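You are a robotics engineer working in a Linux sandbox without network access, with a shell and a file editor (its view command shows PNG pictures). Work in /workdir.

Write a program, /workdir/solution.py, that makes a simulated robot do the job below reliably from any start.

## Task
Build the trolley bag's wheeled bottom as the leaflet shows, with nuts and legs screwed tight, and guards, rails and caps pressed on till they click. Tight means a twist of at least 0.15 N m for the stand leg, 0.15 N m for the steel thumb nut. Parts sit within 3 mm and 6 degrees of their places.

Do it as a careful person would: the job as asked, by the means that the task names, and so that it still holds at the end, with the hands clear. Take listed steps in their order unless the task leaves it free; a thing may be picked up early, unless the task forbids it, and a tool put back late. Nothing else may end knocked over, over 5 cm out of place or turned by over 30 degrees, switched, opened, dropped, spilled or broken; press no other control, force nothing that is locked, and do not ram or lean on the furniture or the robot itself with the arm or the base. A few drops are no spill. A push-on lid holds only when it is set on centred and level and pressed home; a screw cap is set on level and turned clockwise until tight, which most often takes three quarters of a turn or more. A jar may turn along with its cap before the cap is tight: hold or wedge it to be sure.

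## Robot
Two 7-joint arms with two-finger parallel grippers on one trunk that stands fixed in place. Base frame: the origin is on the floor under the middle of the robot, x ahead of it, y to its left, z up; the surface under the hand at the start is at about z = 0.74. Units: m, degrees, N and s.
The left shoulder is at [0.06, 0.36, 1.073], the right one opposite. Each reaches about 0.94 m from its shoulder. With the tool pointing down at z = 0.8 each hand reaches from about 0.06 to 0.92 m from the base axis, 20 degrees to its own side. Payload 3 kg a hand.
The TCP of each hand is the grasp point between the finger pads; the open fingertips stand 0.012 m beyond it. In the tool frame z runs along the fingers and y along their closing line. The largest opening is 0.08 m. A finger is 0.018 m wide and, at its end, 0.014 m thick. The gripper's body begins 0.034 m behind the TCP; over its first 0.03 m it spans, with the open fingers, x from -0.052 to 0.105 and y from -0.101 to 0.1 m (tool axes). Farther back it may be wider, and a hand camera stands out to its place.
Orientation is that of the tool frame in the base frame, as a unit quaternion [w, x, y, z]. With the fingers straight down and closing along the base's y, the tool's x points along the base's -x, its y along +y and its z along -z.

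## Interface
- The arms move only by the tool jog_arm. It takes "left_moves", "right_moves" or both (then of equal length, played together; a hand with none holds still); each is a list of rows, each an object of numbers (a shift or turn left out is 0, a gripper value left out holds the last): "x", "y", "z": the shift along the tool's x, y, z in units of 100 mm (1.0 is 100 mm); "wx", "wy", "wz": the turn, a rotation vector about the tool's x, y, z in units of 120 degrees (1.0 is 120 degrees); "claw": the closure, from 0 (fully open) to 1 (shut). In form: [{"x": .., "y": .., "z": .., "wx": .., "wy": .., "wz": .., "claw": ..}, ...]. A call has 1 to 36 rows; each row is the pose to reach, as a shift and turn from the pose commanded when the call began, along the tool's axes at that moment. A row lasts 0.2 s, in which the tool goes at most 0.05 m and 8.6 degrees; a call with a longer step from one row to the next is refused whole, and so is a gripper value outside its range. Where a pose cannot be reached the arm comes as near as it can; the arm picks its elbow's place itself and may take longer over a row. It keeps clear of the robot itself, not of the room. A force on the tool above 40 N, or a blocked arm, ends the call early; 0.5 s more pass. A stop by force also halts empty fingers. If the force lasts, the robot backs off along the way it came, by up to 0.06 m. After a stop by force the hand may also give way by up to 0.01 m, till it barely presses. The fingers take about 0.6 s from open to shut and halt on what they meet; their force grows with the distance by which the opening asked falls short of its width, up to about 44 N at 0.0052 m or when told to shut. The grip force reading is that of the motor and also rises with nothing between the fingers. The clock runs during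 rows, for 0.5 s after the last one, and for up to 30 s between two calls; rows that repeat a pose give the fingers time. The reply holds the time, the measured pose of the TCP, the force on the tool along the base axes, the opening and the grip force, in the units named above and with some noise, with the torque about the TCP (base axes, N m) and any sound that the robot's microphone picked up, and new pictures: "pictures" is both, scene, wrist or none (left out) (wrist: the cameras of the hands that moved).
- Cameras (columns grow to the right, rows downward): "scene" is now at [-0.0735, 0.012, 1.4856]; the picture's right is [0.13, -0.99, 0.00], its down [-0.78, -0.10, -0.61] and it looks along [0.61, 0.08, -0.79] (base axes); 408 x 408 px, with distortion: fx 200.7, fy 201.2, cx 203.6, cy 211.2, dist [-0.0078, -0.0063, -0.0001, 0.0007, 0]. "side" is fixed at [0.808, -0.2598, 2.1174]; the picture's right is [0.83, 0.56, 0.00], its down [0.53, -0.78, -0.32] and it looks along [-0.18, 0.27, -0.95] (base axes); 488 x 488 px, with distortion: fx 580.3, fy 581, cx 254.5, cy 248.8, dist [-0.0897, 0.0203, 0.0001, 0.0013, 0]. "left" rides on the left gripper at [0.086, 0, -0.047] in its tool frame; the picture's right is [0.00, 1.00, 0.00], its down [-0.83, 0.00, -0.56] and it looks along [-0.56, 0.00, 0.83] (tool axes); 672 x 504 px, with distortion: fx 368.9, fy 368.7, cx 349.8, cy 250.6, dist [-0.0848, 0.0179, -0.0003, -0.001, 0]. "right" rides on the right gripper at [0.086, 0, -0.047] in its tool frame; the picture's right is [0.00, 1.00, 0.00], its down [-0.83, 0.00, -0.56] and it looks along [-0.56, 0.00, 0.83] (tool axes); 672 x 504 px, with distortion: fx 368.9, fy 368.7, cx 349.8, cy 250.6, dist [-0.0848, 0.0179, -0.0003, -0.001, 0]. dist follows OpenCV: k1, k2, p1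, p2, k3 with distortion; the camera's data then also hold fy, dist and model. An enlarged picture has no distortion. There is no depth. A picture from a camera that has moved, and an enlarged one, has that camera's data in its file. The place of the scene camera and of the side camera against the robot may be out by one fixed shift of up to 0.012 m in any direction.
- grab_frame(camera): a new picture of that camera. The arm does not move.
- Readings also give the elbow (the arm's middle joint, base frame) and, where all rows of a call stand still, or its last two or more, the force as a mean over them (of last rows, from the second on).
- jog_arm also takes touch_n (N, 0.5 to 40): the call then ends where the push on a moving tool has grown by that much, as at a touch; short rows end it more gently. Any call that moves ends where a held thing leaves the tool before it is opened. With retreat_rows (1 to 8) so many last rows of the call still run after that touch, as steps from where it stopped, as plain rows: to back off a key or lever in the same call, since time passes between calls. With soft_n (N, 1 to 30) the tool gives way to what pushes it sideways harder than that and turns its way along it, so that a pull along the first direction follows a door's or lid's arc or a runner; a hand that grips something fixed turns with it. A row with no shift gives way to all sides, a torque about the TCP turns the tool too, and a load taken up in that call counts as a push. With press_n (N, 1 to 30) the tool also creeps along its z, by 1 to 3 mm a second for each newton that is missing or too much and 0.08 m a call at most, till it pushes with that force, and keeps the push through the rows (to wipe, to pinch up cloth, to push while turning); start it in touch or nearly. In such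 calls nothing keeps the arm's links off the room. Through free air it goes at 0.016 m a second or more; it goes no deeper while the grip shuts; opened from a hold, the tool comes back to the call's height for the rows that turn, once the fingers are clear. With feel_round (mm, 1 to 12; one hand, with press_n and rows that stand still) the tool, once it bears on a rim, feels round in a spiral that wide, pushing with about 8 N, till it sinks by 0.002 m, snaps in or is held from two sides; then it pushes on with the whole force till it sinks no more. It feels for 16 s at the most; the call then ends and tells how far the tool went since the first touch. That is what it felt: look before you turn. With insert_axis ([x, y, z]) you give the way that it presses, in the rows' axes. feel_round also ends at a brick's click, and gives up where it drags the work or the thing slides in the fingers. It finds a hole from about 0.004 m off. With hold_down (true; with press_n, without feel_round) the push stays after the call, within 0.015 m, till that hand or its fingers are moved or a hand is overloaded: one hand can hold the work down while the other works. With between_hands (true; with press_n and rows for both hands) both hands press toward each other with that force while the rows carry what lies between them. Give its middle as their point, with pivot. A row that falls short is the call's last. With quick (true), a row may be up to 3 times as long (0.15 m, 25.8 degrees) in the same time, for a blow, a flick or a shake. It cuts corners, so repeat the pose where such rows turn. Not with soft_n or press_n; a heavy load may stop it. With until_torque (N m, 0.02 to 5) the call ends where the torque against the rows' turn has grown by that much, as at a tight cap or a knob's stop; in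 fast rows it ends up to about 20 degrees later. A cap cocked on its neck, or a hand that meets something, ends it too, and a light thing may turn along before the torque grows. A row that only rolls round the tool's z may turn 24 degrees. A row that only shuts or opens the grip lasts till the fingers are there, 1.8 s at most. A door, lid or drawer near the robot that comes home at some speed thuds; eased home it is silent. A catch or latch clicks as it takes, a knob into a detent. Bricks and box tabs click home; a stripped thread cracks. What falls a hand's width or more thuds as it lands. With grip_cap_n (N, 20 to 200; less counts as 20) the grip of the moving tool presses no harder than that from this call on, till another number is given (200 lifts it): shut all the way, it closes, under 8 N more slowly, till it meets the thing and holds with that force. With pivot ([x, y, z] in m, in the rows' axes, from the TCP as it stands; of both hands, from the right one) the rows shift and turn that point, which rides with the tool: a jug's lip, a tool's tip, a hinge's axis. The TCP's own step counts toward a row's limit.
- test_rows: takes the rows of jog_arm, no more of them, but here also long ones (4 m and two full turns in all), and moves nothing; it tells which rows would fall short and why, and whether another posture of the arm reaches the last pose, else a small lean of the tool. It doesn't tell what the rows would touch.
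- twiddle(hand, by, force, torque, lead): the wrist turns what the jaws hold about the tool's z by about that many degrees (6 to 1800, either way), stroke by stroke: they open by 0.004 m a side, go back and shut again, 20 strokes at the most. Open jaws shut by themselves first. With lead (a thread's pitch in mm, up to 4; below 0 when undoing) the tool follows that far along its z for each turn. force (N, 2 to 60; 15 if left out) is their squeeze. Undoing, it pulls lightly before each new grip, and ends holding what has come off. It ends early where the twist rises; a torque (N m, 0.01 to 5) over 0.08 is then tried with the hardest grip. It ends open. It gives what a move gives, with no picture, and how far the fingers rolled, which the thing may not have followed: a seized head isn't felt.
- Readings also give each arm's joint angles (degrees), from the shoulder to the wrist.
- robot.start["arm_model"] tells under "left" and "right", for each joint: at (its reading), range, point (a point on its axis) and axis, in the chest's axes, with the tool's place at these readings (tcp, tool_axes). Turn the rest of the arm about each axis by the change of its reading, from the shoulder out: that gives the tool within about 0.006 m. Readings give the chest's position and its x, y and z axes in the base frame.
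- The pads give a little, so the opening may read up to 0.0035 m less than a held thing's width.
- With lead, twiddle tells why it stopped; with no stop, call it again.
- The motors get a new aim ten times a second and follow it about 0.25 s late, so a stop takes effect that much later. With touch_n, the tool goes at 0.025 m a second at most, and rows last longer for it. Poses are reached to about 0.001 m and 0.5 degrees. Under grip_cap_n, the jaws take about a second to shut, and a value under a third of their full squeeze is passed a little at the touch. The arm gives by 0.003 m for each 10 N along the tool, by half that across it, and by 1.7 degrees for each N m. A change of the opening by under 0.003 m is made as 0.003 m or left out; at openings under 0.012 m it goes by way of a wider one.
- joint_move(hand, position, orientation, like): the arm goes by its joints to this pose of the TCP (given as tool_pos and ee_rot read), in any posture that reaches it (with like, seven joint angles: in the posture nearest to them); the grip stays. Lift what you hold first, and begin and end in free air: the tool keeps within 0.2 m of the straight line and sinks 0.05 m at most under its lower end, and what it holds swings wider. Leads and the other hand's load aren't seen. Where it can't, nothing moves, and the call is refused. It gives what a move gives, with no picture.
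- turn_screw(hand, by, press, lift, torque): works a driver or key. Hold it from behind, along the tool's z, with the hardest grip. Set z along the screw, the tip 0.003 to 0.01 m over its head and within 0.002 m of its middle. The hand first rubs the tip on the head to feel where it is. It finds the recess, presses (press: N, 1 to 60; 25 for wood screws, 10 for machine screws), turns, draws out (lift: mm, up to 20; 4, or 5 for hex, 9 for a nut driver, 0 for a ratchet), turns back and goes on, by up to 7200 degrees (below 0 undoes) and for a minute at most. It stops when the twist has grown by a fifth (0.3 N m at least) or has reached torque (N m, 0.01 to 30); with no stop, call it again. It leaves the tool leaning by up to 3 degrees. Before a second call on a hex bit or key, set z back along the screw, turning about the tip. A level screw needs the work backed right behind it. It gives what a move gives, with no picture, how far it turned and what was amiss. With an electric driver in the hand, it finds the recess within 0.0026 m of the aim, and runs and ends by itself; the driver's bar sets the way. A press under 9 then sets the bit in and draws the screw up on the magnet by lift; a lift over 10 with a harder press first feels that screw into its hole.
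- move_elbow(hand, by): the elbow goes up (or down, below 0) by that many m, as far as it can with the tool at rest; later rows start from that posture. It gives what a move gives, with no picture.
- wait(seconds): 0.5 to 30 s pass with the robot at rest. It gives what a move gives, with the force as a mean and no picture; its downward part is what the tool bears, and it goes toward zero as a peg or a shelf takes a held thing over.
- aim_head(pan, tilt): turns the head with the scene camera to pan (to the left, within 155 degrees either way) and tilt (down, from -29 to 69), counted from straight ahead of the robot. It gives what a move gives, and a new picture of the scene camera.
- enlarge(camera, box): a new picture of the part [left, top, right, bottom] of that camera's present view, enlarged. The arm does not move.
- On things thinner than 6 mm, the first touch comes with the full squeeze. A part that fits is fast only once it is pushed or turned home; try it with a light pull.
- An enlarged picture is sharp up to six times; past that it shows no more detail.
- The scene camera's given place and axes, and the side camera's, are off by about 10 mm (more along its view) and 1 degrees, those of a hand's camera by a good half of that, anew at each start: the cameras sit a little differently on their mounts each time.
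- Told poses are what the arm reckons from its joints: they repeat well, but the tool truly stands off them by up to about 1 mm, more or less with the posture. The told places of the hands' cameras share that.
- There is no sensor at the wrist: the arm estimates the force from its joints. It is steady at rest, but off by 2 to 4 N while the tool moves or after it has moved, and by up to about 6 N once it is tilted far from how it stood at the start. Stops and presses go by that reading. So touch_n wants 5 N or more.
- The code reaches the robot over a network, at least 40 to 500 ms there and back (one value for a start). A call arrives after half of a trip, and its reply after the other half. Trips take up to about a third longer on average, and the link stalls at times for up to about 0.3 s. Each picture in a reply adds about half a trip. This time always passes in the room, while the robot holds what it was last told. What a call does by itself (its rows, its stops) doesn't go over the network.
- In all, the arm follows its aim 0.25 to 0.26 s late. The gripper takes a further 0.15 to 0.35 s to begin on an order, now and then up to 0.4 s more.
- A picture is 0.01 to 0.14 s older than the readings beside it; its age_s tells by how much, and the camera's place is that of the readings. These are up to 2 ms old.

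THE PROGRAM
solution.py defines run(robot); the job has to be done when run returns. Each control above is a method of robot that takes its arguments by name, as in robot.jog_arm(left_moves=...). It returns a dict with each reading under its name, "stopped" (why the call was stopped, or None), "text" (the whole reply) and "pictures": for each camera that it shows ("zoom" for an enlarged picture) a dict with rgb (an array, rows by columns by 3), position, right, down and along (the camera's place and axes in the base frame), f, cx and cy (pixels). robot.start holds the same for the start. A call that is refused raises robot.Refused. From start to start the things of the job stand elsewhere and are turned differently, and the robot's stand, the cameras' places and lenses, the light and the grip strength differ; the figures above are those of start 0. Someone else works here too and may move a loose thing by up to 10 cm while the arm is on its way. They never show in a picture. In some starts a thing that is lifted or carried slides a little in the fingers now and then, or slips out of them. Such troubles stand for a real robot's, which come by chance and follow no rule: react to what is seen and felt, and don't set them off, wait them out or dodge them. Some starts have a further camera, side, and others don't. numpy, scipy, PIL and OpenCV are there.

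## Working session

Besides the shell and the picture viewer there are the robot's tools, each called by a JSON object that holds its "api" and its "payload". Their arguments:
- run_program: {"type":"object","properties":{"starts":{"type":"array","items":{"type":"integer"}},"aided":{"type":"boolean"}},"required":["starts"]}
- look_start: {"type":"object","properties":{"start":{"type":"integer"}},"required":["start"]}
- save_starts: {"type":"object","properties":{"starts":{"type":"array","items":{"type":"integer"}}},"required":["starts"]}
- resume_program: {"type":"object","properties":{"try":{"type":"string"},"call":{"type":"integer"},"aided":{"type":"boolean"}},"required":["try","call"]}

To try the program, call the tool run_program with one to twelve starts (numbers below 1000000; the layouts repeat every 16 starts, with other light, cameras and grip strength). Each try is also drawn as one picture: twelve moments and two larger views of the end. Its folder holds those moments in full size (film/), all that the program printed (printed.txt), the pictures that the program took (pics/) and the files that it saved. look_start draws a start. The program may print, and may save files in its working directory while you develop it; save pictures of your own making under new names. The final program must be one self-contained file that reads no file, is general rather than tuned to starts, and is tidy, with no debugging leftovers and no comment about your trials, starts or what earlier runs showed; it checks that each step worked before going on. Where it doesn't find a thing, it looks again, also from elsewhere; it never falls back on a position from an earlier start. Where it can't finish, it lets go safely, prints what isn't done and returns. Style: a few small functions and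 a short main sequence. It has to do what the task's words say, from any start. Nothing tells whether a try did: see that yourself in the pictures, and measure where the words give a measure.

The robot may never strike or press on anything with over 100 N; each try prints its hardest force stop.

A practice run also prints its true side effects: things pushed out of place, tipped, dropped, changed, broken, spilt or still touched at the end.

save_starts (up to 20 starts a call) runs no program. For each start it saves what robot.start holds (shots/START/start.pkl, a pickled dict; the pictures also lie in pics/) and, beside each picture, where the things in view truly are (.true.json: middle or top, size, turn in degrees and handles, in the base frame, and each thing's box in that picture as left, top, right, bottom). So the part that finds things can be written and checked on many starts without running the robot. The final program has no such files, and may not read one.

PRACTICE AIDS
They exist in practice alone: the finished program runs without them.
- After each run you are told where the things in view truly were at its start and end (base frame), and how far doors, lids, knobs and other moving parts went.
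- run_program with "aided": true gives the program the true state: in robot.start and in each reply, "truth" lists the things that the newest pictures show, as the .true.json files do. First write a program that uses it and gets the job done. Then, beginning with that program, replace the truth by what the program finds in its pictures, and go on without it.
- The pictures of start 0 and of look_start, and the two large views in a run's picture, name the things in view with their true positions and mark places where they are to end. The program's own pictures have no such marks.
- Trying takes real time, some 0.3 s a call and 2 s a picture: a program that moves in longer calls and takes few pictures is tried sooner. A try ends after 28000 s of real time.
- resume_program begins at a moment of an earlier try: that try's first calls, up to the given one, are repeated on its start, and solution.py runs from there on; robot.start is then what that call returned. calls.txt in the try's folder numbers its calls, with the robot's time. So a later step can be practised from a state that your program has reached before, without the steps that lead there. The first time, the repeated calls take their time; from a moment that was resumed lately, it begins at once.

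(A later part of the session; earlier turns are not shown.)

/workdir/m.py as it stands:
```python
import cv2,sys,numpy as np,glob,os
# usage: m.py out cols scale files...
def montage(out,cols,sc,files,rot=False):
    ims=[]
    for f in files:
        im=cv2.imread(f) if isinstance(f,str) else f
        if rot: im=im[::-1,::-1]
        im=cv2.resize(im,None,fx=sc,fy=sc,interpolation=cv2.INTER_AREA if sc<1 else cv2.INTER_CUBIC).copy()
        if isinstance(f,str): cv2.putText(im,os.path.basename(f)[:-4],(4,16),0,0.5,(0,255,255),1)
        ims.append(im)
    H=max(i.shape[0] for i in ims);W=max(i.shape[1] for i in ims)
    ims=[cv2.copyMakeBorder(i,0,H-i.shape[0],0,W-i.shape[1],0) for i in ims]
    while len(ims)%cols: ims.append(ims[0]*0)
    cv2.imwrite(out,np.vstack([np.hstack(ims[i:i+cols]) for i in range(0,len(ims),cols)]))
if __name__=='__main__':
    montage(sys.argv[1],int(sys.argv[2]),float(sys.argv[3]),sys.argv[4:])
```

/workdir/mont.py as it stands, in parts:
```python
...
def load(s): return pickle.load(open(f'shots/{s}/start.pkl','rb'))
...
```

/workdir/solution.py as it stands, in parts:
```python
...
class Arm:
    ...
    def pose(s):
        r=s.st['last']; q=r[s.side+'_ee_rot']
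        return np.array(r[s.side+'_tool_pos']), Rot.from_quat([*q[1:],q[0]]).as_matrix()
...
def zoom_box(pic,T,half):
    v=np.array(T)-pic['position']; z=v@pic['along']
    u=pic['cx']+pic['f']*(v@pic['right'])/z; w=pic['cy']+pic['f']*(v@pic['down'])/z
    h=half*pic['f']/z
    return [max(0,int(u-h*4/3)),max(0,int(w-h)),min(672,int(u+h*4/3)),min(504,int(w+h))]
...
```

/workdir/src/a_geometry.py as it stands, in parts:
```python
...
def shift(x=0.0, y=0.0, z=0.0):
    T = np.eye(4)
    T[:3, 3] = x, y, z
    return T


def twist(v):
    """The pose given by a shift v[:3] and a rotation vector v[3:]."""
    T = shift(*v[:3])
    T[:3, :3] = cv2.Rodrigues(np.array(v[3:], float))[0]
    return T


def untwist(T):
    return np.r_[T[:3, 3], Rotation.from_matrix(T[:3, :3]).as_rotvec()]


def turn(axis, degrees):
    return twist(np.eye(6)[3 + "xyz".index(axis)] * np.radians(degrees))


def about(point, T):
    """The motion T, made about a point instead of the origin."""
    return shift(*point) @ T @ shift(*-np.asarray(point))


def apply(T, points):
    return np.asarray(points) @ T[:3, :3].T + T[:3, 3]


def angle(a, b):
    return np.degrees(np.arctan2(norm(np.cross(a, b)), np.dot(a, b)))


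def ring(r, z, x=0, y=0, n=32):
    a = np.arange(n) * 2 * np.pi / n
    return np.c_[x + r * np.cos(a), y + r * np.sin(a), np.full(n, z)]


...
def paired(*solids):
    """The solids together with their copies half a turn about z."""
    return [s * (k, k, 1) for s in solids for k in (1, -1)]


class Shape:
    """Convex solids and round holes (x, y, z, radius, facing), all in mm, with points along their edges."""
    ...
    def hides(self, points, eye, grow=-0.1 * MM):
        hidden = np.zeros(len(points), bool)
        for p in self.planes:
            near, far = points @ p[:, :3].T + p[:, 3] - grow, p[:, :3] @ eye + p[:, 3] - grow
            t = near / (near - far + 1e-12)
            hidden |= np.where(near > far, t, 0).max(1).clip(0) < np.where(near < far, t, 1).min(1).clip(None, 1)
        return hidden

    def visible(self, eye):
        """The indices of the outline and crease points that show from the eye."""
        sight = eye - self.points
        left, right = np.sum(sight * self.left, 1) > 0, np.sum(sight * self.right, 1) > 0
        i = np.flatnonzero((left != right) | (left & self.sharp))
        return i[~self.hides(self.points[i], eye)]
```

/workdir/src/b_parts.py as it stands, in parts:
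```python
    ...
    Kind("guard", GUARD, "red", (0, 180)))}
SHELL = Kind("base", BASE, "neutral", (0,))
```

View /workdir/v/a.png

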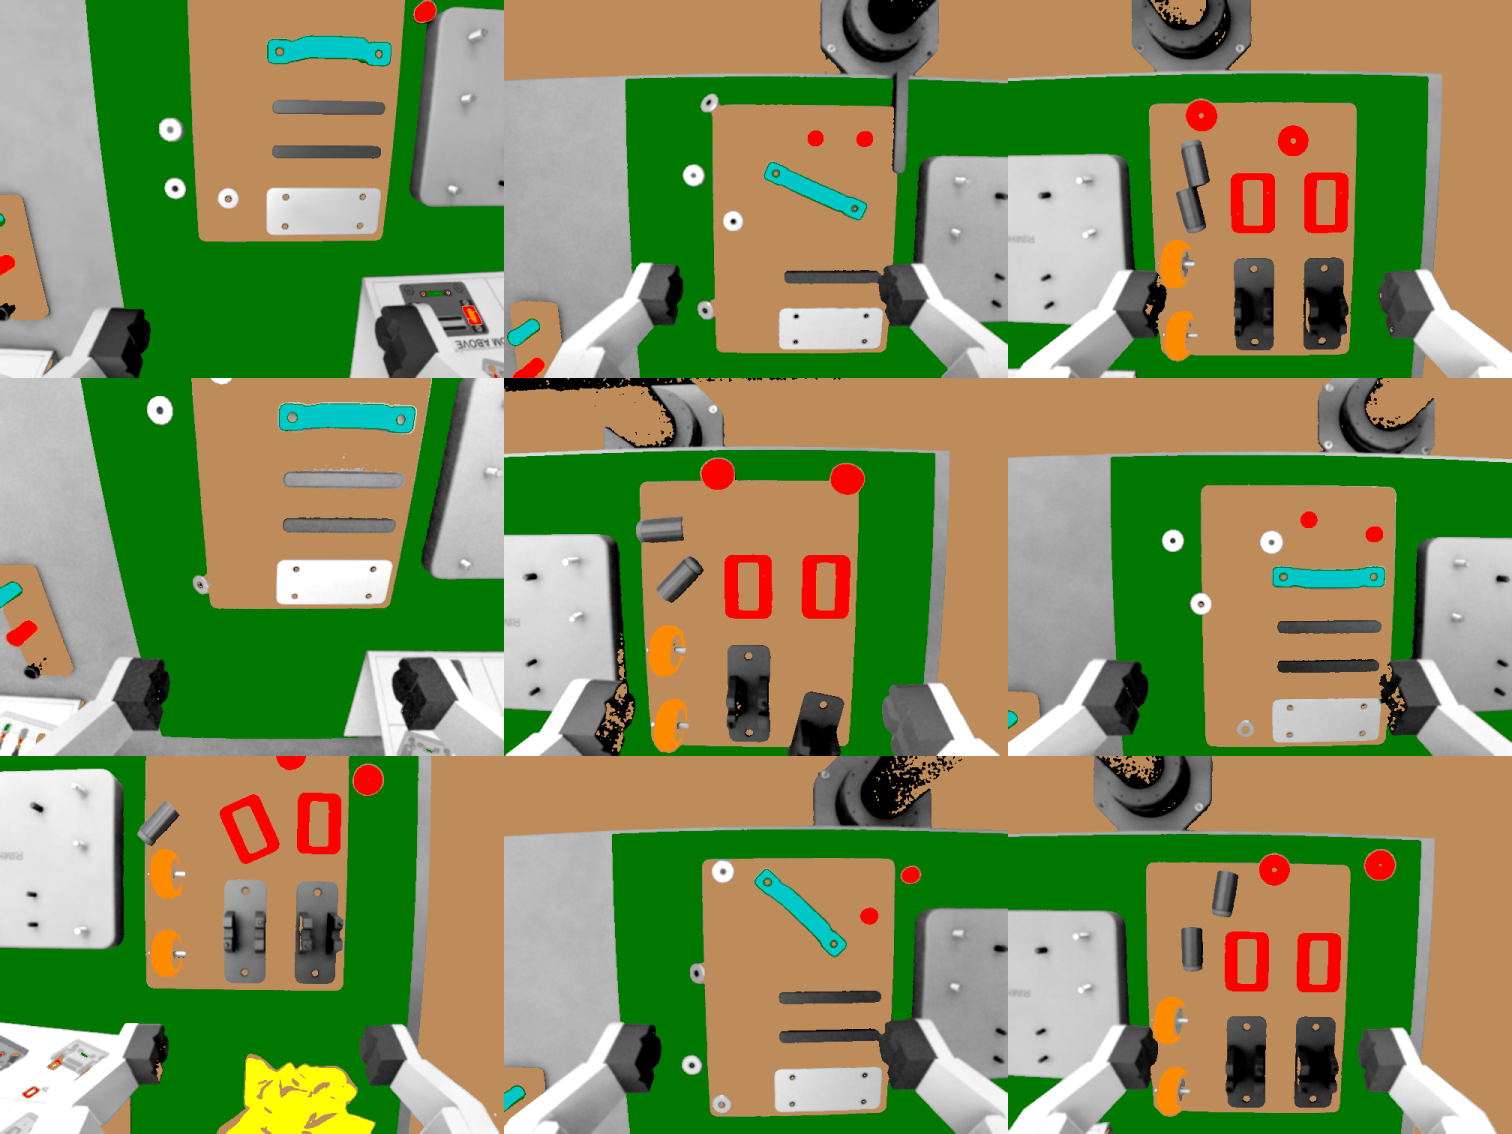

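```bash
cd /workdir/src && sed -i 's/"dark"/"grey"/; s/"neutral"/"grey"/' b_parts.py && cat >> b_parts.py <<'E'

# ---------------------------------------------------------------- the hand (mm, tool axes)

def fingers(opening):
    """The shape of the two fingers at an opening given in m."""
    y = opening / MM / 2
    root = box(-11, 11, y + 10, y + 26, -36, -29)
    return Shape(paired(box(-9, 9, y, y + 14, -9, 12), np.vstack([box(-9, 9, y + 6, y + 14, -9, -8), root])), step=99)

E
cat > c_vision.py <<'E'

# ---------------------------------------------------------------- seeing

# Colours as (log red/green, log blue/green), counted from the colour of the mat.
COLOURS = {"mat": (0, 0), "board": (0.52, -0.07), "grey": (0.35, 0.17), "red": (1.2, 0.23), "orange": (0.95, -0.42),
           "teal": (-0.25, 0.2), "yellow": (0.5, -0.8)}
CELL = 1.5 * MM
ORIGIN = np.array([0.1, -0.78])
GRID = np.stack(np.meshgrid(np.arange(720), np.arange(1040), indexing="ij"), -1) * CELL + ORIGIN


def cells(points):
    """The grid cells under the points, as an index for any map of the table."""
    ij = np.rint((np.asarray(points)[..., :2] - ORIGIN) / CELL).astype(int).clip(0, np.array(GRID.shape[:2]) - 1)
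    return ij[..., 0], ij[..., 1]


def disc(radius):
    return cv2.getStructuringElement(cv2.MORPH_ELLIPSE, (2 * round(radius / CELL) + 1,) * 2)


def blur(image, sigma):
    return cv2.GaussianBlur(image.astype(np.float32), (0, 0), sigma)


def camera_pose(picture):
    T = shift(*picture["position"])
    T[:3, :3] = Rotation.from_matrix(np.c_[picture["right"], picture["down"], picture["along"]]).as_matrix()
    return T


class View:
    """A picture with its camera's pose, and the things (shape, pose) known to stand in front of others."""

    def __init__(self, picture, mount_error=np.eye(4), screens=()):
        self.told = camera_pose(picture)
        self.pose = self.told @ mount_error
        self.focal = np.array([picture["f"], picture["fy"]])
        self.centre, self.distortion = np.array([picture["cx"], picture["cy"]]), picture["dist"]
        self.screens = list(screens)
        self.rgb = picture["rgb"]
        self.image = blur(np.sqrt(self.rgb + 10.0), 0.8)
        self.grain = 2 * np.median(norm(self.image[:, 2:] - self.image[:, :-2], axis=2)) + 0.05

    @property
    def eye(self):
        return self.pose[:3, 3]

    def pixels(self, points):
        """Where points given in the camera's axes appear."""
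        x, y = (points[:, :2] / points[:, 2:].clip(MM)).clip(-1.3, 1.3).T
        k1, k2, p1, p2, _ = self.distortion
        r = x * x + y * y
        g = 1 + k1 * r + k2 * r * r
        bent = np.c_[x * g + 2 * p1 * x * y + p2 * (r + 2 * x * x), y * g + 2 * p2 * x * y + p1 * (r + 2 * y * y)]
        return bent * self.focal + self.centre

    def project(self, points):
        return self.pixels(apply(inv(self.pose), points))

    def inside(self, uv):
        return ((uv > 2) & (uv < np.array(self.rgb.shape[1::-1]) - 3)).all(-1)

    def outline(self, shape, T):
        """The edge points of a thing that show: in its own axes, as pixels, their normals and lengths."""
        i = shape.visible(apply(inv(T), self.eye))
        for other, S in self.screens:
            i = i[~other.hides(apply(inv(S) @ T, shape.points[i]), apply(inv(S), self.eye), 1.2 * MM)]
        uv = self.project(apply(T, shape.points[i]))
        along = 10 * (self.project(apply(T, shape.points[i] + shape.spans[i] / 10)) - uv)
        length = norm(along, axis=1) + 1e-9
        keep = self.inside(uv)
        return shape.points[i][keep], uv[keep], (along[:, ::-1] * (-1, 1) / length[:, None])[keep], length[keep]

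    def edges(self, uv, normal, reach):
        """How far along each normal the nearest strong edge lies, and its clearness from 0 to 1."""
        if not len(uv):
            return np.zeros(0), np.zeros(0)
        k = np.arange(-reach - 1, reach + 1.01, 0.5)
        at = (uv[:, None] + k[:, None] * normal[:, None]).astype(np.float32)
        line = cv2.remap(self.image, at, None, cv2.INTER_CUBIC, borderMode=cv2.BORDER_REPLICATE)
        g = norm(line[:, 2:] - line[:, :-2], axis=2)
        peak = (g[:, 1:-1] >= g[:, 2:]) & (g[:, 1:-1] > g[:, :-2])
        j = np.argmax(peak * np.sqrt(g[:, 1:-1]) * np.exp(-(k[2:-2] / reach) ** 2), 1) + 1
        a, b, c = (g[np.arange(len(uv)), j + d] for d in (-1, 0, 1))
        offset = k[j + 1] + (0.25 * (a - c) / np.minimum(a - 2 * b + c, -1e-6)).clip(-0.5, 0.5)
        return offset, peak.any(1) * b * b / (b * b + self.grain ** 2)

    def agreement(self, shape, T):
        """The share of a thing's outline that the picture bears out, and that outline's length in pixels."""
        _, uv, normal, length = self.outline(shape, T)
        offset, clear = self.edges(uv, normal, 2)
        return length @ (clear * np.exp(-offset ** 2 / 1.5)) / (length.sum() + 10), length.sum()

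    def slide(self, shape, T, reach):
        """The pose shifted across the picture, by up to reach pixels, to where its outline fits best."""
        _, uv, normal, length = self.outline(shape, T)
        gx, gy = (cv2.Sobel(self.image, -1, *d, scale=1 / 8) for d in ((1, 0), (0, 1)))
        maps = []
        for a in np.arange(8) * np.pi / 8:
            g = np.sum((gx * np.cos(a) + gy * np.sin(a)) ** 2, 2)
            maps.append(np.pad(blur(g / (g + 4 * self.grain ** 2), 1), reach))
        votes = np.zeros((2 * reach + 1,) * 2)
        for (u, v), n, w in zip(np.rint(uv).astype(int), normal, length):
            votes += w * maps[round(np.arctan2(n[1], n[0]) * 8 / np.pi) % 8][v:v + len(votes), u:u + len(votes)]
        step = np.array(np.unravel_index(votes.argmax(), votes.shape))[::-1] - reach if len(uv) else np.zeros(2)
        depth = apply(inv(self.pose) @ T, shape.middle)[2]
        return shift(*self.pose[:3, :2] @ (step / self.focal * depth)) @ T

    def colour_map(self, white, z):
        """The colour's index (-1 where unseen) and the brightness of each cell of the plane at height z."""
        logs = np.log(blur(self.rgb, 0.9) + 6)
        chroma = logs[..., [0, 2]] - logs[..., 1:2] - white
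        index = np.argmin([norm(chroma - c, axis=2) for c in COLOURS.values()], 0).astype(np.float32)
        for shape, T in self.screens:
            for solid in shape.solids:
                hull = cv2.convexHull(self.project(apply(T, solid)).astype(np.int32))
                cv2.fillConvexPoly(index, hull, -1)
                cv2.polylines(index, [hull], True, -1, 7)
        at = self.project(np.c_[GRID.reshape(-1, 2), np.full(GRID.size // 2, z)]).reshape(GRID.shape).astype(np.float32)
        return (cv2.remap(index, at, None, cv2.INTER_NEAREST, borderValue=-1),
                cv2.remap(logs.mean(2), at, None, cv2.INTER_LINEAR))


def mat_colour(view):
    """The chroma of the green mat in this camera, which serves as its white balance."""
    logs = np.log(blur(view.rgb, 1.5) + 6).reshape(-1, 3)
    chroma = logs[:, [0, 2]] - logs[:, 1:2]
    centre = np.array([-0.38, -0.12])
    for radius in (0.25, 0.15, 0.1):
        near = norm(chroma - centre, axis=1) < radius
        centre = np.median(chroma[near], 0) if near.any() else centre
    return centre


def adjust(shape, sights, spread, reaches):
    """Fits numbers x, each within about its spread, till a shape lies on the pictures' edges.

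    sights(x) lists pairs of a view and the shape's pose in that camera's axes.
    """
    spread = np.asarray(spread, float)
    x = np.zeros(len(spread))
    for reach in reaches:
        found = []
        for view, T in sights(x):
            points, uv, normal, length = view.outline(shape, view.pose @ T)
            offset, clear = view.edges(uv, normal, reach)
            found.append((points, uv + offset[:, None] * normal, normal, clear * np.minimum(length, 5) / 5))

        def misses(x):
            return np.concatenate([np.sum((view.pixels(apply(T, points)) - edge) * normal, 1)
                                   for (view, T), (points, edge, normal, _) in zip(sights(x), found)])

        miss = misses(x)
        slope = np.stack([(misses(x + 1e-3 * d) - miss) * 1e3 for d in np.diag(spread)], 1)
        step = np.zeros(len(x))
        for scale in (reach, reach / 2, reach / 4):
            weight = np.concatenate([f[3] for f in found]) / (1 + ((miss + slope @ step) / scale) ** 2) / scale ** 2
            normal_matrix = slope.T * weight @ slope + np.eye(len(x))
            step = -np.linalg.solve(normal_matrix, slope.T * weight @ miss + x / spread)
        x = x + step * spread
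    return x


def fit(shape, T, views, spread, reaches=(5, 4, 3, 2, 2)):
    """The pose near T that matches the views best; spread: mm along, then degrees about, the base's axes."""
    middle = apply(T, shape.middle)

    def moved(x):
        return about(middle, twist(x)) @ T

    spread = np.r_[np.array(spread[:3]) * MM, np.radians(spread[3:])]
    return moved(adjust(shape, lambda x: [(v, inv(v.pose) @ moved(x)) for v in views], spread, reaches))


def evidence(shape, T, views):
    """How much outline, in pixels, speaks for a pose, less what speaks against it."""
    return sum((share - 0.4) * length for share, length in (v.agreement(shape, T) for v in views))


def resting(shape, roll, yaw, x, y, z):
    """The pose of a shape, rolled about its length and turned, that rests on height z with its middle at x, y."""
    T = turn("z", yaw) @ turn("x", roll)
    return shift(*(x, y) - apply(T, shape.middle)[:2], z - apply(T, shape.corners)[:, 2].min()) @ T


def shadow(shape, T, eye, z, border):
    """A shape's silhouette on the plane at height z, as a small mask and the grid cell of its corner."""
    solids = [apply(T, s) - eye for s in shape.solids]
    spots = [(eye[:2] + s[:, :2] * (z - eye[2]) / s[:, 2:] - ORIGIN) / CELL for s in solids]
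    corner = np.vstack(spots).min(0).astype(int) - border
    mask = np.zeros(np.vstack(spots).max(0).astype(int) - corner + border + 2, np.uint8)
    for s in spots:
        cv2.fillConvexPoly(mask, cv2.convexHull(np.rint((s - corner)[:, ::-1] * 8).astype(np.int32)), 1, 8, 3)
    return mask, corner


def guesses(kind, blob, eye, z, ground):
    """Resting poses of a kind, as (score, pose), whose silhouette covers some of a blob and little else."""
    cell = np.argwhere(blob)
    spot = cell.mean(0) * CELL + ORIGIN
    found = []
    for roll in kind.rests:
        tries = []
        for yaw in [0] if kind.round and roll % 180 == 0 else range(0, 180, 10):
            T = resting(kind.shape, roll, yaw, *spot, ground[cells(spot)])
            mask, corner = shadow(kind.shape, T, eye, z, 4)
            if mask.sum() > 2.5 * len(cell):
                continue
            rim = cv2.dilate(mask, disc(3 * CELL)) - mask
            low = (cell.min(0) - np.array(mask.shape) // 2).clip(0)
            high = np.maximum(cell.max(0) + np.array(mask.shape) // 2, low + mask.shape)
            window = np.pad(blob, ((0, 300), (0, 300)))[low[0]:high[0], low[1]:high[1]].astype(np.float32)
            score = cv2.matchTemplate(window, np.float32(mask / mask.sum() - rim / rim.sum()), cv2.TM_CCORR)
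            step = (low + np.unravel_index(score.argmax(), score.shape) - corner) * CELL
            at = spot + step * (eye[2] - apply(T, kind.shape.middle)[2]) / (eye[2] - z)
            tries += [(score.max(), resting(kind.shape, roll, yaw + flip, *at, ground[cells(at)]))
                      for flip in ((0, 180) if roll % 180 else (0,))]
        found += sorted(tries, key=lambda t: -t[0])[:4 if roll % 180 else 2]
    return found


def blobs(mask, least):
    n, labels, stats, _ = cv2.connectedComponentsWithStats(
        cv2.morphologyEx(mask.astype(np.uint8), cv2.MORPH_OPEN, np.ones((2, 2)), anchor=(0, 0)))
    return [labels == k for k in range(1, n) if stats[k, 4] * CELL ** 2 > least]

E
cd /workdir && cat > build.py <<'E'
import glob,sys,re
final='final' in sys.argv
names=sorted(glob.glob('/workdir/src/[a-y]_*.py'))+([] if final else sorted(glob.glob('/workdir/src/z_*.py')))
text=''.join(open(f).read() for f in names)
extra=[a for a in sys.argv[1:] if a.endswith('.py')]
if final: text=''.join(l for l in text.splitlines(True) if '#DEV' not in l).rstrip()+'\n'
else: open('/workdir/sol.py','w').write(text)
for e in extra: text+=open(e).read()
open('/workdir/solution.py','w').write(text)
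E
cat > src/z_dev.py <<'E'

def overlay(v,items,sc=2,crop=None,gain=1.3):
    im=cv2.resize((255*(v.rgb[...,::-1]/255.)**(1/gain)).astype(np.uint8),None,fx=sc,fy=sc,interpolation=cv2.INTER_CUBIC)
    allp=[np.zeros((0,2))]
    for sh,T,*txt in items:
        uv=(v.outline(sh,T)[1]+0.5)*sc-0.5; allp.append(uv)
        for p in uv: cv2.circle(im,(int(p[0]*16),int(p[1]*16)),10,(0,255,255),-1,cv2.LINE_AA,4)
        if txt and len(uv): cv2.putText(im,txt[0],tuple(int(a) for a in uv.min(0)),0,0.45,(255,255,255),1)
    a=np.vstack(allp)
    if crop is not None and len(a):
        lo=np.maximum(a.min(0)-crop,0).astype(int); hi=(a.max(0)+crop).astype(int)
        im=im[lo[1]:hi[1],lo[0]:hi[0]]
    return im
E
python3 build.py && python3 -c "
import sol,pickle
p=pickle.load(open('data/s0_B.pkl','rb')); print({k:v for k,v in p.items() if k!='rgb'})"
```

```text
{'position': array([0.5535, 0.1214, 1.081 ]), 'right': array([-0.0033,  1.    , -0.0067]), 'down': array([0.9975, 0.0038, 0.0704]), 'along': array([ 0.0704, -0.0064, -0.9975]), 'f': 368.9, 'cx': 349.8, 'cy': 250.6, 'fy': 368.7, 'dist': array([-0.0848,  0.0179, -0.0003, -0.001 ,  0.    ]), 'model': 'radial', 'age_s': 0.036, 'tool': (array([0.6041, 0.1213, 0.9964]), array([[-8.64641255e-01, -4.01464896e-03, -5.02373749e-01],
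       [ 1.50173901e-04,  9.99965961e-01, -8.24955298e-03],
       [ 5.02389767e-01, -7.20834727e-03, -8.64611220e-01]]))}
```

```bash
cd /workdir/src && cat >> c_vision.py <<'E'

def stamp(shape, T, eye, z):
    """A shape's silhouette on the plane at height z, as a map of the whole table."""
    mask, corner = shadow(shape, T, eye, z, 0)
    move = np.float32([[1, 0, corner[1]], [0, 1, corner[0]]])
    return cv2.warpAffine(mask, move, GRID.shape[1::-1], flags=cv2.INTER_NEAREST)


def find_base(view, white):
    """The pose of the base in a view from high up, or None."""
    z = TABLE + BASE_HEIGHT
    grey = view.colour_map(white, z)[0] == list(COLOURS).index("grey")
    grey = cv2.morphologyEx(grey.astype(np.uint8), cv2.MORPH_OPEN, disc(15 * MM))
    floor = np.full(grey.shape, z + BASE.corners[:, 2].min())
    poses = [T @ turn("z", flip) for blob in blobs(grey, 0.03) for score, T in guesses(SHELL, blob, view.eye, z, floor)
             if score > 0.6 for flip in (0, 180)]
    poses = [fit(BASE, T, [view], (20, 20, 10, 1, 1, 8), (12, 9, 6, 4, 3, 2)) for T in poses]
    best = max(poses, key=lambda T: evidence(BASE, T, [view]), default=None)
    return best if poses and view.agreement(BASE, best)[0] > 0.35 else None


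@dataclass(eq=False)
class Part:
    kind: Kind
    pose: np.ndarray
    trust: float = 1.0

    @property
    def shape(self):
        return self.kind.shape

    @property
    def middle(self):
        return apply(self.pose, self.shape.middle)


def identify(blob, kinds, view, z, ground):
    """The part that explains a blob best, or None."""
    tries = [(score, kind, T) for kind in kinds for score, T in guesses(kind, blob, view.eye, z, ground)]
    least = max([0.45] + [t[0] - 0.2 for t in tries])
    ranked = []
    for score, kind, T in (t for t in tries if t[0] > least):
        leans = [twist((0, 0, 0, *p)) for p in ring(0.4, 0, n=5)] if kind.round and T[2, 2] > 0.9 else []
        for lean in [np.eye(4)] + leans:
            S = fit(kind.shape, about(apply(T, kind.shape.middle), lean) @ T, [view], (4, 4, 2, 8, 8, 8))
            share, length = view.agreement(kind.shape, S)
            ranked.append(((share - 0.3) * length * score, Part(kind, S, share)))
    return max(ranked, key=lambda r: r[0])[1] if ranked else None


def detect(view, masks, z, ground):
    """The parts that show in a view, given a mask of the table for each colour."""
    parts = []
    for colour, mask in masks.items():
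        kinds = [k for k in KINDS.values() if k.colour == colour]
        todo = blobs(mask, 130 * MM ** 2)
        while todo:
            blob = todo.pop()
            part = identify(blob, kinds, view, z, ground)
            if part and part.trust > 0.35:
                parts.append(part)
                rest = blob & ~cv2.dilate(stamp(part.shape, part.pose, view.eye, z), disc(2 * CELL)).astype(bool)
                todo += blobs(rest, 200 * MM ** 2) if rest.sum() < 0.9 * blob.sum() else []
    return parts


class Bench:
    """What is known of the table: the base, the boards, the loose parts and those that are mounted."""
    LEVEL = TABLE + 12 * MM

    def __init__(self, base):
        self.base = base
        self.loose, self.mounted = [], []
        self.mat, self.board = np.zeros((2, *GRID.shape[:2]))

    def things(self):
        """The mounted parts as (shape, pose); their own poses are kept in the base's axes."""
        return [(p.shape, self.base @ p.pose) for p in self.mounted]

    def on_mat(self):
        area = np.zeros(self.mat.shape, np.uint8)
        seen = cv2.erode((self.mat > 0).astype(np.uint8), disc(4 * MM))
        return cv2.fillConvexPoly(area, cv2.convexHull(cv2.findNonZero(seen)), 1) > 0

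    def ground(self):
        """The height of what a loose part would lie on, cell by cell."""
        board = blur(self.board * self.on_mat(), 5) > blur(self.mat, 5)
        top = cv2.erode(stamp(BASE, self.base, self.base[:3, 3] + (0, 0, 99), TABLE), disc(CELL)) > 0
        return np.where(top, self.base[2, 3], TABLE + BOARD_HEIGHT * board)

    def masks(self, view, white):
        """For each colour of the kit, the cells where the view shows something of that colour that may be a part."""
        index, light = view.colour_map(white, self.LEVEL)
        seen = {name: index == k for k, name in enumerate(COLOURS)}
        self.mat += seen["mat"]
        self.board += seen["board"]
        base = stamp(BASE, self.base, view.eye, self.LEVEL)
        level = (light * 40).astype(np.uint8)
        stands_out = cv2.absdiff(level, cv2.medianBlur(level, 61)) > 8
        plain = self.on_mat() & ~cv2.dilate(base, disc(3 * MM)).astype(bool)
        seen["grey"] &= plain | stands_out & (cv2.erode(base, disc(12 * MM)) > 0)
        return {k.colour: seen[k.colour] for k in KINDS.values()}

E
cd /workdir && python3 build.py && cat > t4.py <<'E'
from sol import *
import pickle,json,sys,time
from m import montage
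def load(s,n):
    p=pickle.load(open(f'data/s{s}_{n}.pkl','rb')); T=shift(*p['tool'][0]); T[:3,:3]=p['tool'][1]
    return View(p,screens=[(fingers(0.08),T)])
ims=[]
for s in map(int,sys.argv[1:]):
    th=json.load(open(f'shots/{s}/pics/000_scene.true.json'))['things']
    t=[x for x in th if x['name']=='kick plate'][0]['centre']; B=np.array([t[0]-.118,t[1]+.256,0.7665])
    t0=time.time(); v=load(s,'B'); T=find_base(v,mat_colour(v))
    print(s,'base',None if T is None else ((T[:3,3]-B)*1e3).round(1),None if T is None else np.degrees(untwist(T)[3:]).round(1),None if T is None else np.round(v.agreement(BASE,T),2),round(time.time()-t0,1))
    for side in 'LR':
        b=Bench(T if T is not None else shift(*B)); vs=[load(s,side+k) for k in '01']
        ms=[b.masks(v,mat_colour(v)) for v in vs]
        for v in vs:
            t0=time.time(); parts=detect(v,b.masks(v,mat_colour(v)),b.LEVEL,b.ground())
            print('  ',side,round(time.time()-t0,1),' '.join(f'{p.kind.name}:{p.trust:.2f}/{angle(p.pose[:3,2],(0,0,1)):.0f}' for p in parts))
            ims.append(overlay(v,[(p.shape,p.pose,p.kind.name) for p in parts],1))
montage('v/a.png',2,1,ims[:4]); pickle.dump(ims,open('v/ims.pkl','wb'))
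E
python3 t4.py 0 4
```

```text
0 base None None None 0.3
   L 2.4 leg:0.41/86 nut:0.57/91 cradle:0.51/2 cradle:0.60/0 leg:0.62/87 leg:0.50/6 guard:0.76/3 guard:0.82/5 collar:0.66/5 collar:0.64/17 wheel:0.60/89 wheel:0.61/91
   L 2.4 rail:0.60/60 cradle:0.53/0 cradle:0.61/0 leg:0.65/90 cap:0.48/98 guard:0.79/3 guard:0.75/3 wheel:0.64/89 wheel:0.65/90
   R 1.8 nut:0.62/5 plate:0.68/1 nut:0.38/86 rail:0.91/6 rail:0.63/75 nut:0.70/10 nut:0.39/91 nut:0.68/9 nut:0.69/19 handle:0.73/2 cap:0.67/3 cap:0.83/5
   R 2.2 nut:0.41/90 cradle:0.59/169 nut:0.67/17 plate:0.91/2 rail:0.82/92 rail:0.80/85 nut:0.73/1 handle:0.84/1 collar:0.54/95 cap:0.77/2
4 base [-2.8  6.9 -9.9] [ 0.4 -0.4 -0.2] [5.40000e-01 2.96065e+03] 0.5
   L 2.1 nut:0.73/81 cradle:0.55/2 cradle:0.49/3 nut:0.36/2 leg:0.73/91 guard:0.88/2 guard:0.90/4 collar:0.78/17 collar:0.69/8 wheel:0.69/90 wheel:0.71/91
   L 4.0 nut:0.57/96 rail:0.71/66 rail:0.55/64 nut:0.40/3 nut:0.50/85 nut:0.45/93 rail:0.68/66 cradle:0.44/93 nut:0.46/81 cradle:0.69/1 cradle:0.64/1 rail:0.59/21 nut:0.36/22 cap:0.65/90 cap:0.60/93 guard:0.89/2 guard:0.88/4 wheel:0.68/89 wheel:0.76/90
   R 2.3 leg:0.44/20 plate:0.69/1 nut:0.70/90 nut:0.64/21 rail:0.63/93 nut:0.41/88 nut:0.65/17 nut:0.61/13 nut:0.52/13 rail:0.76/94 handle:0.81/2 cap:0.70/10 cap:0.80/5
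   R 2.4 rail:0.69/75 nut:0.54/83 leg:0.37/93 nut:0.43/90 leg:0.37/88 plate:0.87/0 nut:0.58/21 rail:0.69/88 nut:0.65/5 nut:0.47/93 nut:0.47/100 handle:0.57/1 collar:0.49/99
```

View /workdir/v/a.png

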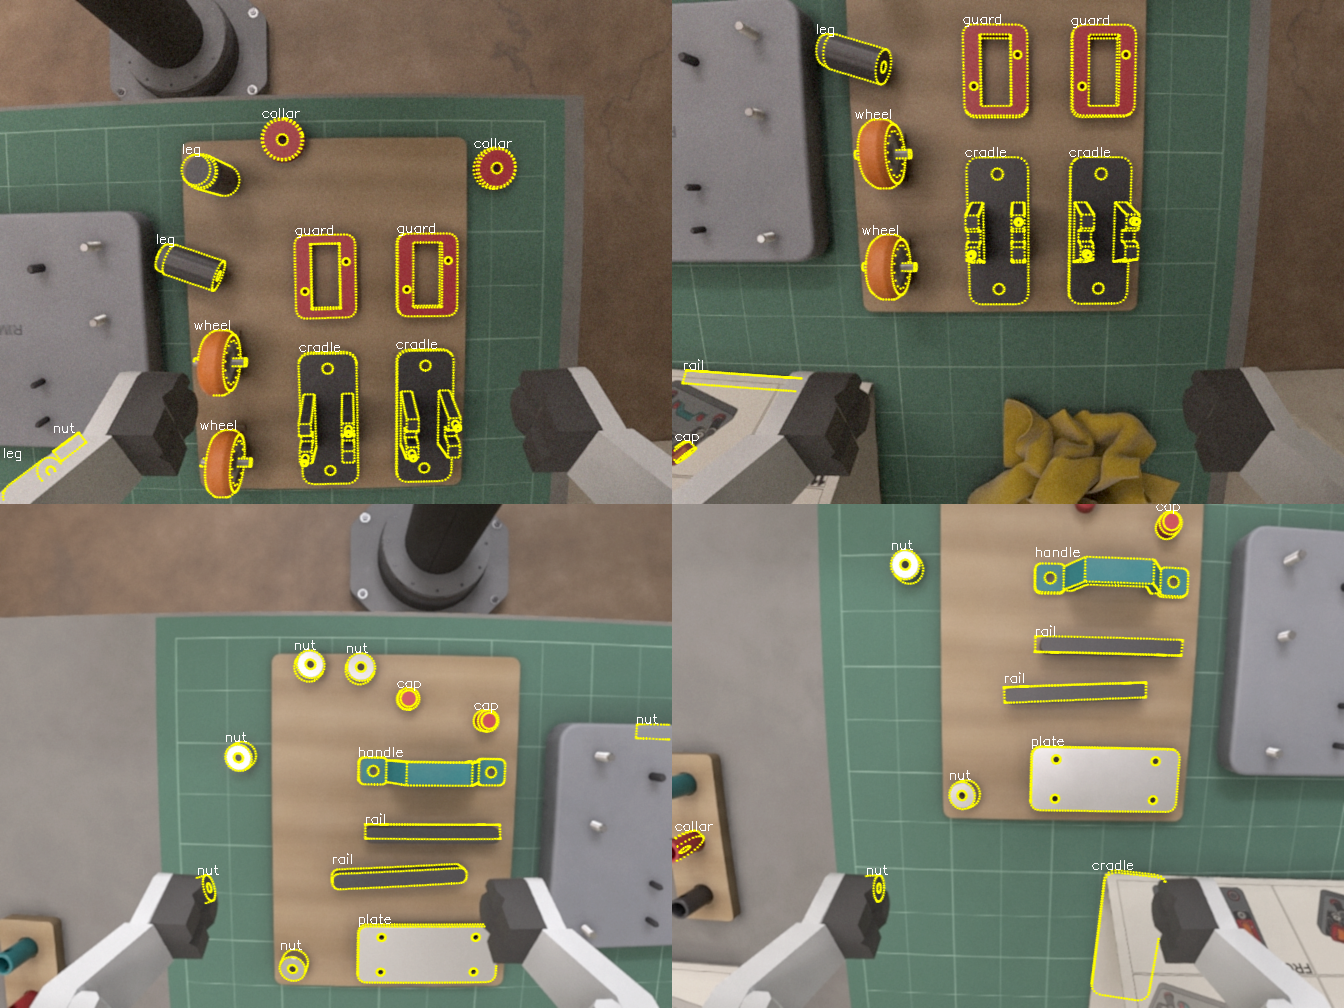

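```bash
cd /workdir && cat > t5.py <<'E'
from sol import *
import pickle
from m import montage
cal=pickle.load(open('cal2b.pkl','rb')); print({k:np.round(v,4) for k,v in cal.items()})
def fing(opening):
    y = opening / MM / 2
    return Shape(paired(box(-9.5, 9.5, y, y + 14, -9, 12), np.vstack([box(-9.5, 9.5, y + 8, y + 14, -9, 8), box(-11, 11, y + 14, y + 26, -36, -29)]), box(-11, 11, y, y + 26, -38, -29)), step=1)
ims=[]
for n,w in(('f80',.08),('f40',.04),('f0',0),('n2',.0238)):
    p=pickle.load(open(f'runs/006_start0/{n}.pkl','rb')); T=shift(*p['tool'][0]); T[:3,:3]=p['tool'][1]
    side='L' if T[1,3]>0.1 else 'R'
    print(n,T[:3,3],p['w'],(inv(T)@camera_pose(p)).round(4))
    v=View(p,twist(cal[side if n[0]=='f' else 'R'][4:])); ims.append(overlay(v,[(fing(p['w']),T)],1))
montage('v/a.png',2,1,ims)
E
python3 t5.py; grep -n "f80" runs/006_start0/solution.py
```

```text
{'R': array([ 0.5763,  0.1224,  0.7662, -0.0548,  0.0015, -0.0018, -0.0092,
        0.0028, -0.0087, -0.01  ]), 'L': array([ 0.5779,  0.1198,  0.7673,  0.2492, -0.0011,  0.0044,  0.0092,
        0.0024,  0.0019,  0.0037])}
f80 [0.5496 0.1195 0.8995] 0.0799 [[-1.400e-03 -8.267e-01 -5.626e-01  8.580e-02]
 [ 1.000e+00 -1.300e-03 -5.000e-04 -4.000e-04]
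 [-3.000e-04 -5.626e-01  8.267e-01 -4.810e-02]
 [ 0.000e+00  0.000e+00  0.000e+00  1.000e+00]]
f40 [0.5496 0.1202 0.9   ] 0.0401 [[-1.400e-03 -8.270e-01 -5.623e-01  8.590e-02]
 [ 1.000e+00 -1.300e-03 -5.000e-04 -7.000e-04]
 [-3.000e-04 -5.623e-01  8.270e-01 -4.790e-02]
 [ 0.000e+00  0.000e+00  0.000e+00  1.000e+00]]
f0 [0.5506 0.1202 0.8997] 0.0 [[-1.600e-03 -8.269e-01 -5.624e-01  8.620e-02]
 [ 1.000e+00 -1.700e-03 -4.000e-04 -3.000e-04]
 [-6.000e-04 -5.624e-01  8.269e-01 -4.810e-02]
 [ 0.000e+00  0.000e+00  0.000e+00  1.000e+00]]
n2 [0.5635 0.2307 0.7996] 0.0238 [[-8.000e-04 -8.261e-01 -5.636e-01  8.720e-02]
 [ 1.000e+00 -1.300e-03  4.000e-04  1.500e-03]
 [-1.000e-03 -5.636e-01  8.261e-01 -4.630e-02]
 [ 0.000e+00  0.000e+00  0.000e+00  1.000e+00]]
54:    to(L,[0.55,0.12,0.9]); shot(L,'f80')
```

View /workdir/v/a.png

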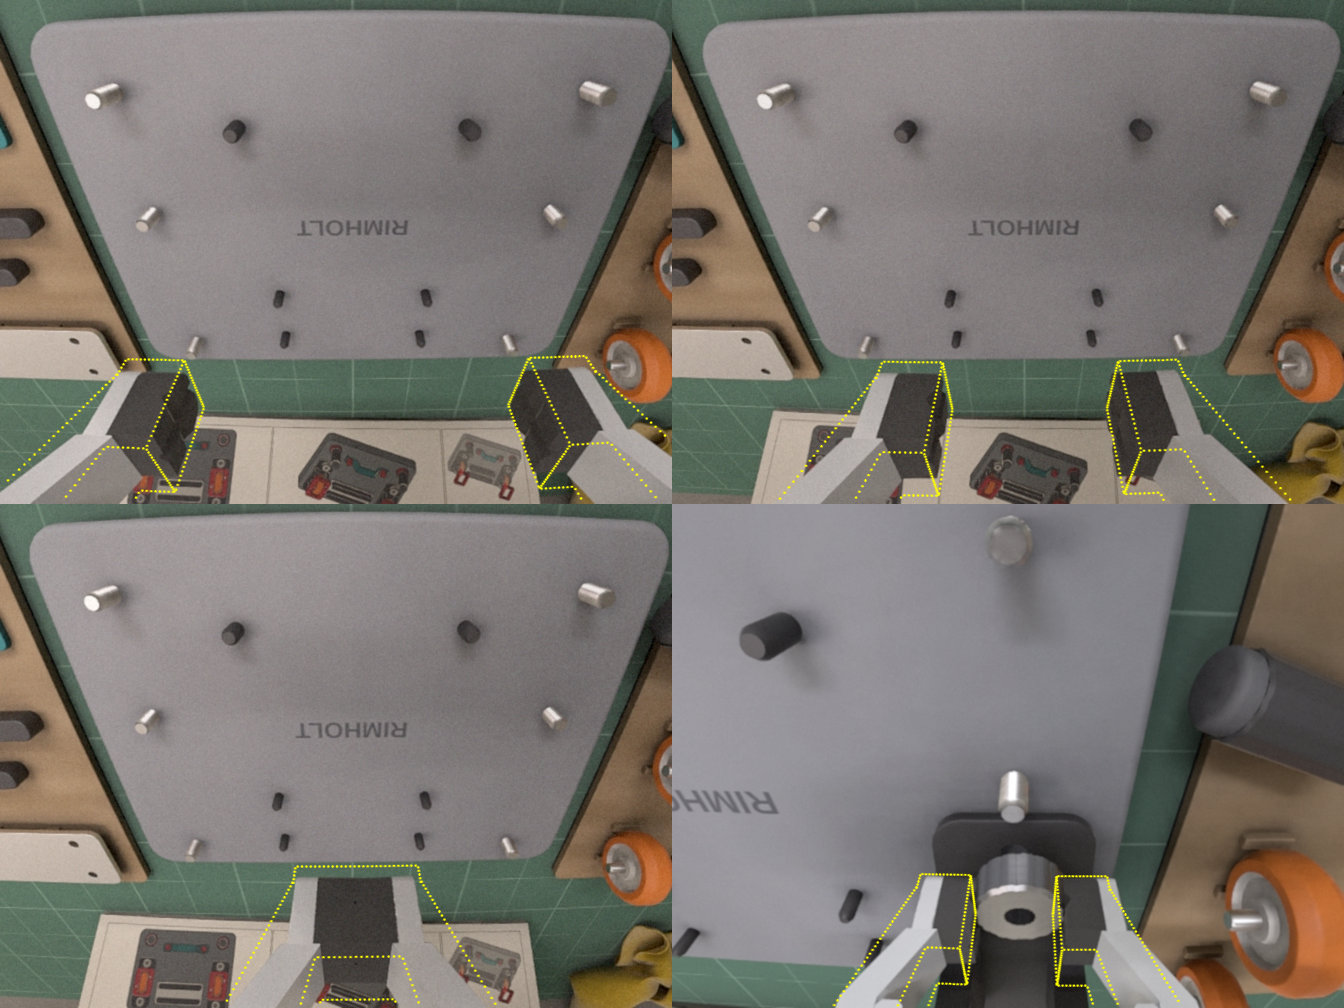

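```bash
cd /workdir/src && python3 - <<'E'
s=open('b_parts.py').read()
i=s.index('def fingers')
s=s[:i]+'''def fingers(opening, spare=0):
    """The shape of the two fingers at an opening given in m."""
    y, w = opening / MM / 2, 9.5 + spare
    tip = box(-w, w, y - spare, y + 14 + spare, -9, 12 + spare)
    shank = np.vstack([box(-w, w, y + 8, y + 14 + spare, -9, 8), box(-w - 2, w + 2, y + 10, y + 27 + spare, -36, -29)])
    return Shape(paired(tip, shank), step=99)


DOWN = turn("y", 180)
CAMERA = shift(0.086, 0, -0.047) @ turn("y", -34.22) @ turn("z", 90)

'''
open('b_parts.py','w').write(s)
E
cat > d_motion.py <<'E'

# ---------------------------------------------------------------- moving

def tool_pose(position, yaw, pitch=0, roll=0):
    return shift(*position) @ turn("z", yaw) @ turn("y", pitch) @ turn("x", roll) @ DOWN


class Arm:
    """One arm with its hand camera. Poses are in the bench's axes, which calibration ties to the arm's own."""

    def __init__(self, robot, side):
        self.robot, self.side = robot, side
        self.sign = 1 if side == "left" else -1
        self.shoulder = np.array([0.06, 0.36 * self.sign, 1.073])
        self.reading = robot.start
        self.frame, self.mount_error = np.eye(4), np.eye(4)
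        self.white = None

    def read(self, name):
        return self.reading[f"{self.side}_{name}"]

    @property
    def pose(self):
        T = shift(*self.read("tool_pos"))
        T[:3, :3] = Rotation.from_quat(np.roll(self.read("ee_rot"), -1)).as_matrix()
        return self.frame @ T

    @property
    def opening(self):
        return self.read("grip_width")

    def bearing(self, point):
        return np.degrees(np.arctan2(*(point - self.shoulder)[1::-1]))

    def angles(self, T):
        """Yaw, pitch and roll of a tool pose, the yaw counted within the wrist's range."""
        yaw, pitch, roll = Rotation.from_matrix((T @ DOWN)[:3, :3]).as_euler("ZYX", degrees=True)
        middle = self.bearing(T[:3, 3]) - 45 * self.sign
        return np.array([middle + (yaw - middle + 180) % 360 - 180, pitch, roll])

    def strain(self, T):
        """How awkward a pose is: 0 is easy, and over 1 is out of reach."""
        wrist = T[:3, 3] - 0.207 * T[:3, 2] - self.shoulder
        across = wrist - wrist @ T[:3, 2] * T[:3, 2]
        stretch = norm(wrist - 0.088 * across / norm(across))
        spin = abs(self.angles(T)[0] - self.bearing(T[:3, 3]) + 45 * self.sign)
        return max(0, (stretch - 0.66) / 0.048, (0.3 - stretch) / 0.1, (spin - 110) / 45)

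    def rows(self, poses):
        rows = []
        for T in poses:
            v = untwist(inv(self.pose) @ T)
            rows.append(dict(zip(("x", "y", "z", "wx", "wy", "wz"), [*v[:3] * 10, *np.degrees(v[3:]) / 120])))
        return rows

    def jog(self, rows, **options):
        """Plays rows and returns why they were stopped, or None."""
        self.reading = self.robot.jog_arm(**{f"{self.side}_moves": rows}, **options)
        note(self, rows, options)  #DEV
        return self.reading["stopped"]

    def line(self, start, end, step=0.045):
        """Poses from start to end, near enough to one another to serve as rows."""
        a, b = np.r_[start[:3, 3], self.angles(start)], np.r_[end[:3, 3], self.angles(end)]
        n = int(max(norm(b[:3] - a[:3]) / step, np.abs(b[3:] - a[3:]).sum() / 8)) + 1
        return [tool_pose(p[:3], *p[3:]) for p in np.linspace(a, b, n + 1)[1:]]

    def go(self, *corners, step=0.045, **options):
        """Moves along straight lines through the corners."""
        path = [T for a, b in zip((self.pose, *corners), corners) for T in self.line(a, b, step)]
        for k in range(0, len(path), 21):
            stopped = self.jog(self.rows(path[k:k + 21]), **options)
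            if stopped:
                return stopped
        return None

    def settle(self, T):
        """Takes up what a move has left undone, and tells whether the tool stands at T."""
        for _ in range(3):
            miss = untwist(inv(self.pose) @ T)
            if norm(miss[:3]) < 0.25 * MM and norm(miss[3:]) < 0.004 or norm(miss[:3]) > 0.02 or self.go(T):
                break
        return norm(self.pose[:3, 3] - T[:3, 3]) < 1.5 * MM

    def travel(self, T, height):
        """Goes up to the height, across, and down to T."""
        over = [shift(z=max(0, height - S[2, 3])) @ S for S in (self.pose, T)]
        return self.go(*over, T)

    def grip(self, opening):
        self.jog([{"claw": float(np.clip(1 - opening / 0.08, 0, 1))}])

    def look(self, screens=()):
        self.reading = {**self.reading, **self.robot.grab_frame(camera=self.side)}
        view = View(self.reading["pictures"][self.side], screens)
        view.told = self.frame @ view.told
        view.pose = view.told @ self.mount_error
        view.tool, view.opening = self.pose, self.opening
        keep(self, view)  #DEV
        return view

    def vantage(self, target, distance, pitch=25, swing=0):
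        """An easy tool pose from which the camera sees the target, from about as steeply as asked, or None."""
        poses = []
        for less, more in product((0, 12, 25, 40), (0, 30, -30)):
            T = tool_pose((0, 0, 0), self.bearing(target) + swing + more, pitch - less)
            poses.append(shift(*target - apply(T @ CAMERA, (0, -0.12 * distance, distance))) @ T)
        return min(poses, key=lambda T: max(self.strain(T), 0.7))

    def park(self):
        self.travel(tool_pose((0.36, 0.56 * self.sign, 1.0), 20 * self.sign), 0.95)

E
python3 - <<'E'
s=open('c_vision.py').read()
s=s.replace('''    def __init__(self, picture, mount_error=np.eye(4), screens=()):
        self.told = camera_pose(picture)
        self.pose = self.told @ mount_error
''','''    def __init__(self, picture, screens=()):
        self.pose = self.told = camera_pose(picture)
''')
open('c_vision.py','w').write(s)
E
cat >> z_dev.py <<'E'

import pickle as _pk
LOG=[]; SHOTS=[0]; TAG=['']
def log(*a):
    with open('log.txt','a') as f: print(*a,file=f)
def note(arm,rows,options):
    r=arm.reading
    extra=[l[:260] for l in r['text'].split('\n') if l and not l.startswith(('left_','right_','left j','right j','chest','head','time'))]
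    log('   .',r['time_s'],arm.side[0],len(rows),options or '',(arm.pose[:3,3]*1e3).round(1),arm.angles(arm.pose).round(1),arm.read('contact_force'),arm.read('wrist_torque')[2],arm.opening,*extra)
def keep(arm,view):
    SHOTS[0]+=1; p=dict(arm.reading['pictures'][arm.side]); p.update(side=arm.side,frame=arm.frame,mount_error=arm.mount_error,tool=arm.pose,opening=arm.opening,white=arm.white,tag=TAG[0])
    view.n=SHOTS[0]; _pk.dump(p,open(f'p{SHOTS[0]:03d}.pkl','wb')); log('   picture',SHOTS[0],TAG[0])
def reload(path):
    p=_pk.load(open(path,'rb')); v=View(p); v.told=p['frame']@v.told; v.pose=v.told@p['mount_error']; v.tool=p['tool']; v.opening=p['opening']; v.p=p
    return v
E
cd /workdir && cat > e1.py <<'E'

def run(robot):
    arms=[Arm(robot,s) for s in ('left','right')]
    for a in arms: a.park()
    base=None
    for a in arms:
        TAG[0]='high'
        a.travel(a.vantage(np.array([0.58,0,TABLE]),0.55,20),1.0); v=a.look(); v.screens=[(fingers(0.08,4),v.tool)]
        a.white=mat_colour(v)
        T=find_base(v,a.white); print(a.side,None if T is None else T[:3,3].round(3),a.pose[:3,3].round(2))
        base=T if T is not None else base
        if base is None: a.park(); continue
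        TAG[0]='cal'
        for d,pitch,swing in ((0.3,25,0),(0.3,25,-70*a.sign),(0.19,10,-70*a.sign),(0.19,10,0),(0.19,10,70*a.sign),(0.3,0,70*a.sign),(0.24,-15,0)):
            S=a.vantage(base[:3,3]+(-0.02,0.02*a.sign,0),d,pitch,swing); a.travel(S,0.88); a.settle(S); a.look()
            log('want',(S[:3,3]*1e3).round(),a.angles(S).round(),a.strain(S))
        TAG[0]='survey'
        for dx in (-0.1,0.09):
            a.travel(a.vantage(base[:3,3]+(dx,0.3*a.sign,-0.02),0.36,25),0.9); a.look()
        a.park()
    print(robot.test_rows(left_moves=[{'x':-2},{'x':-9},{'wz':1.4},{'wz':2.8},{'wy':-1.2}]))
E
python3 build.py e1.py && python3 -c "import sol"
```

```text
(no output)
```

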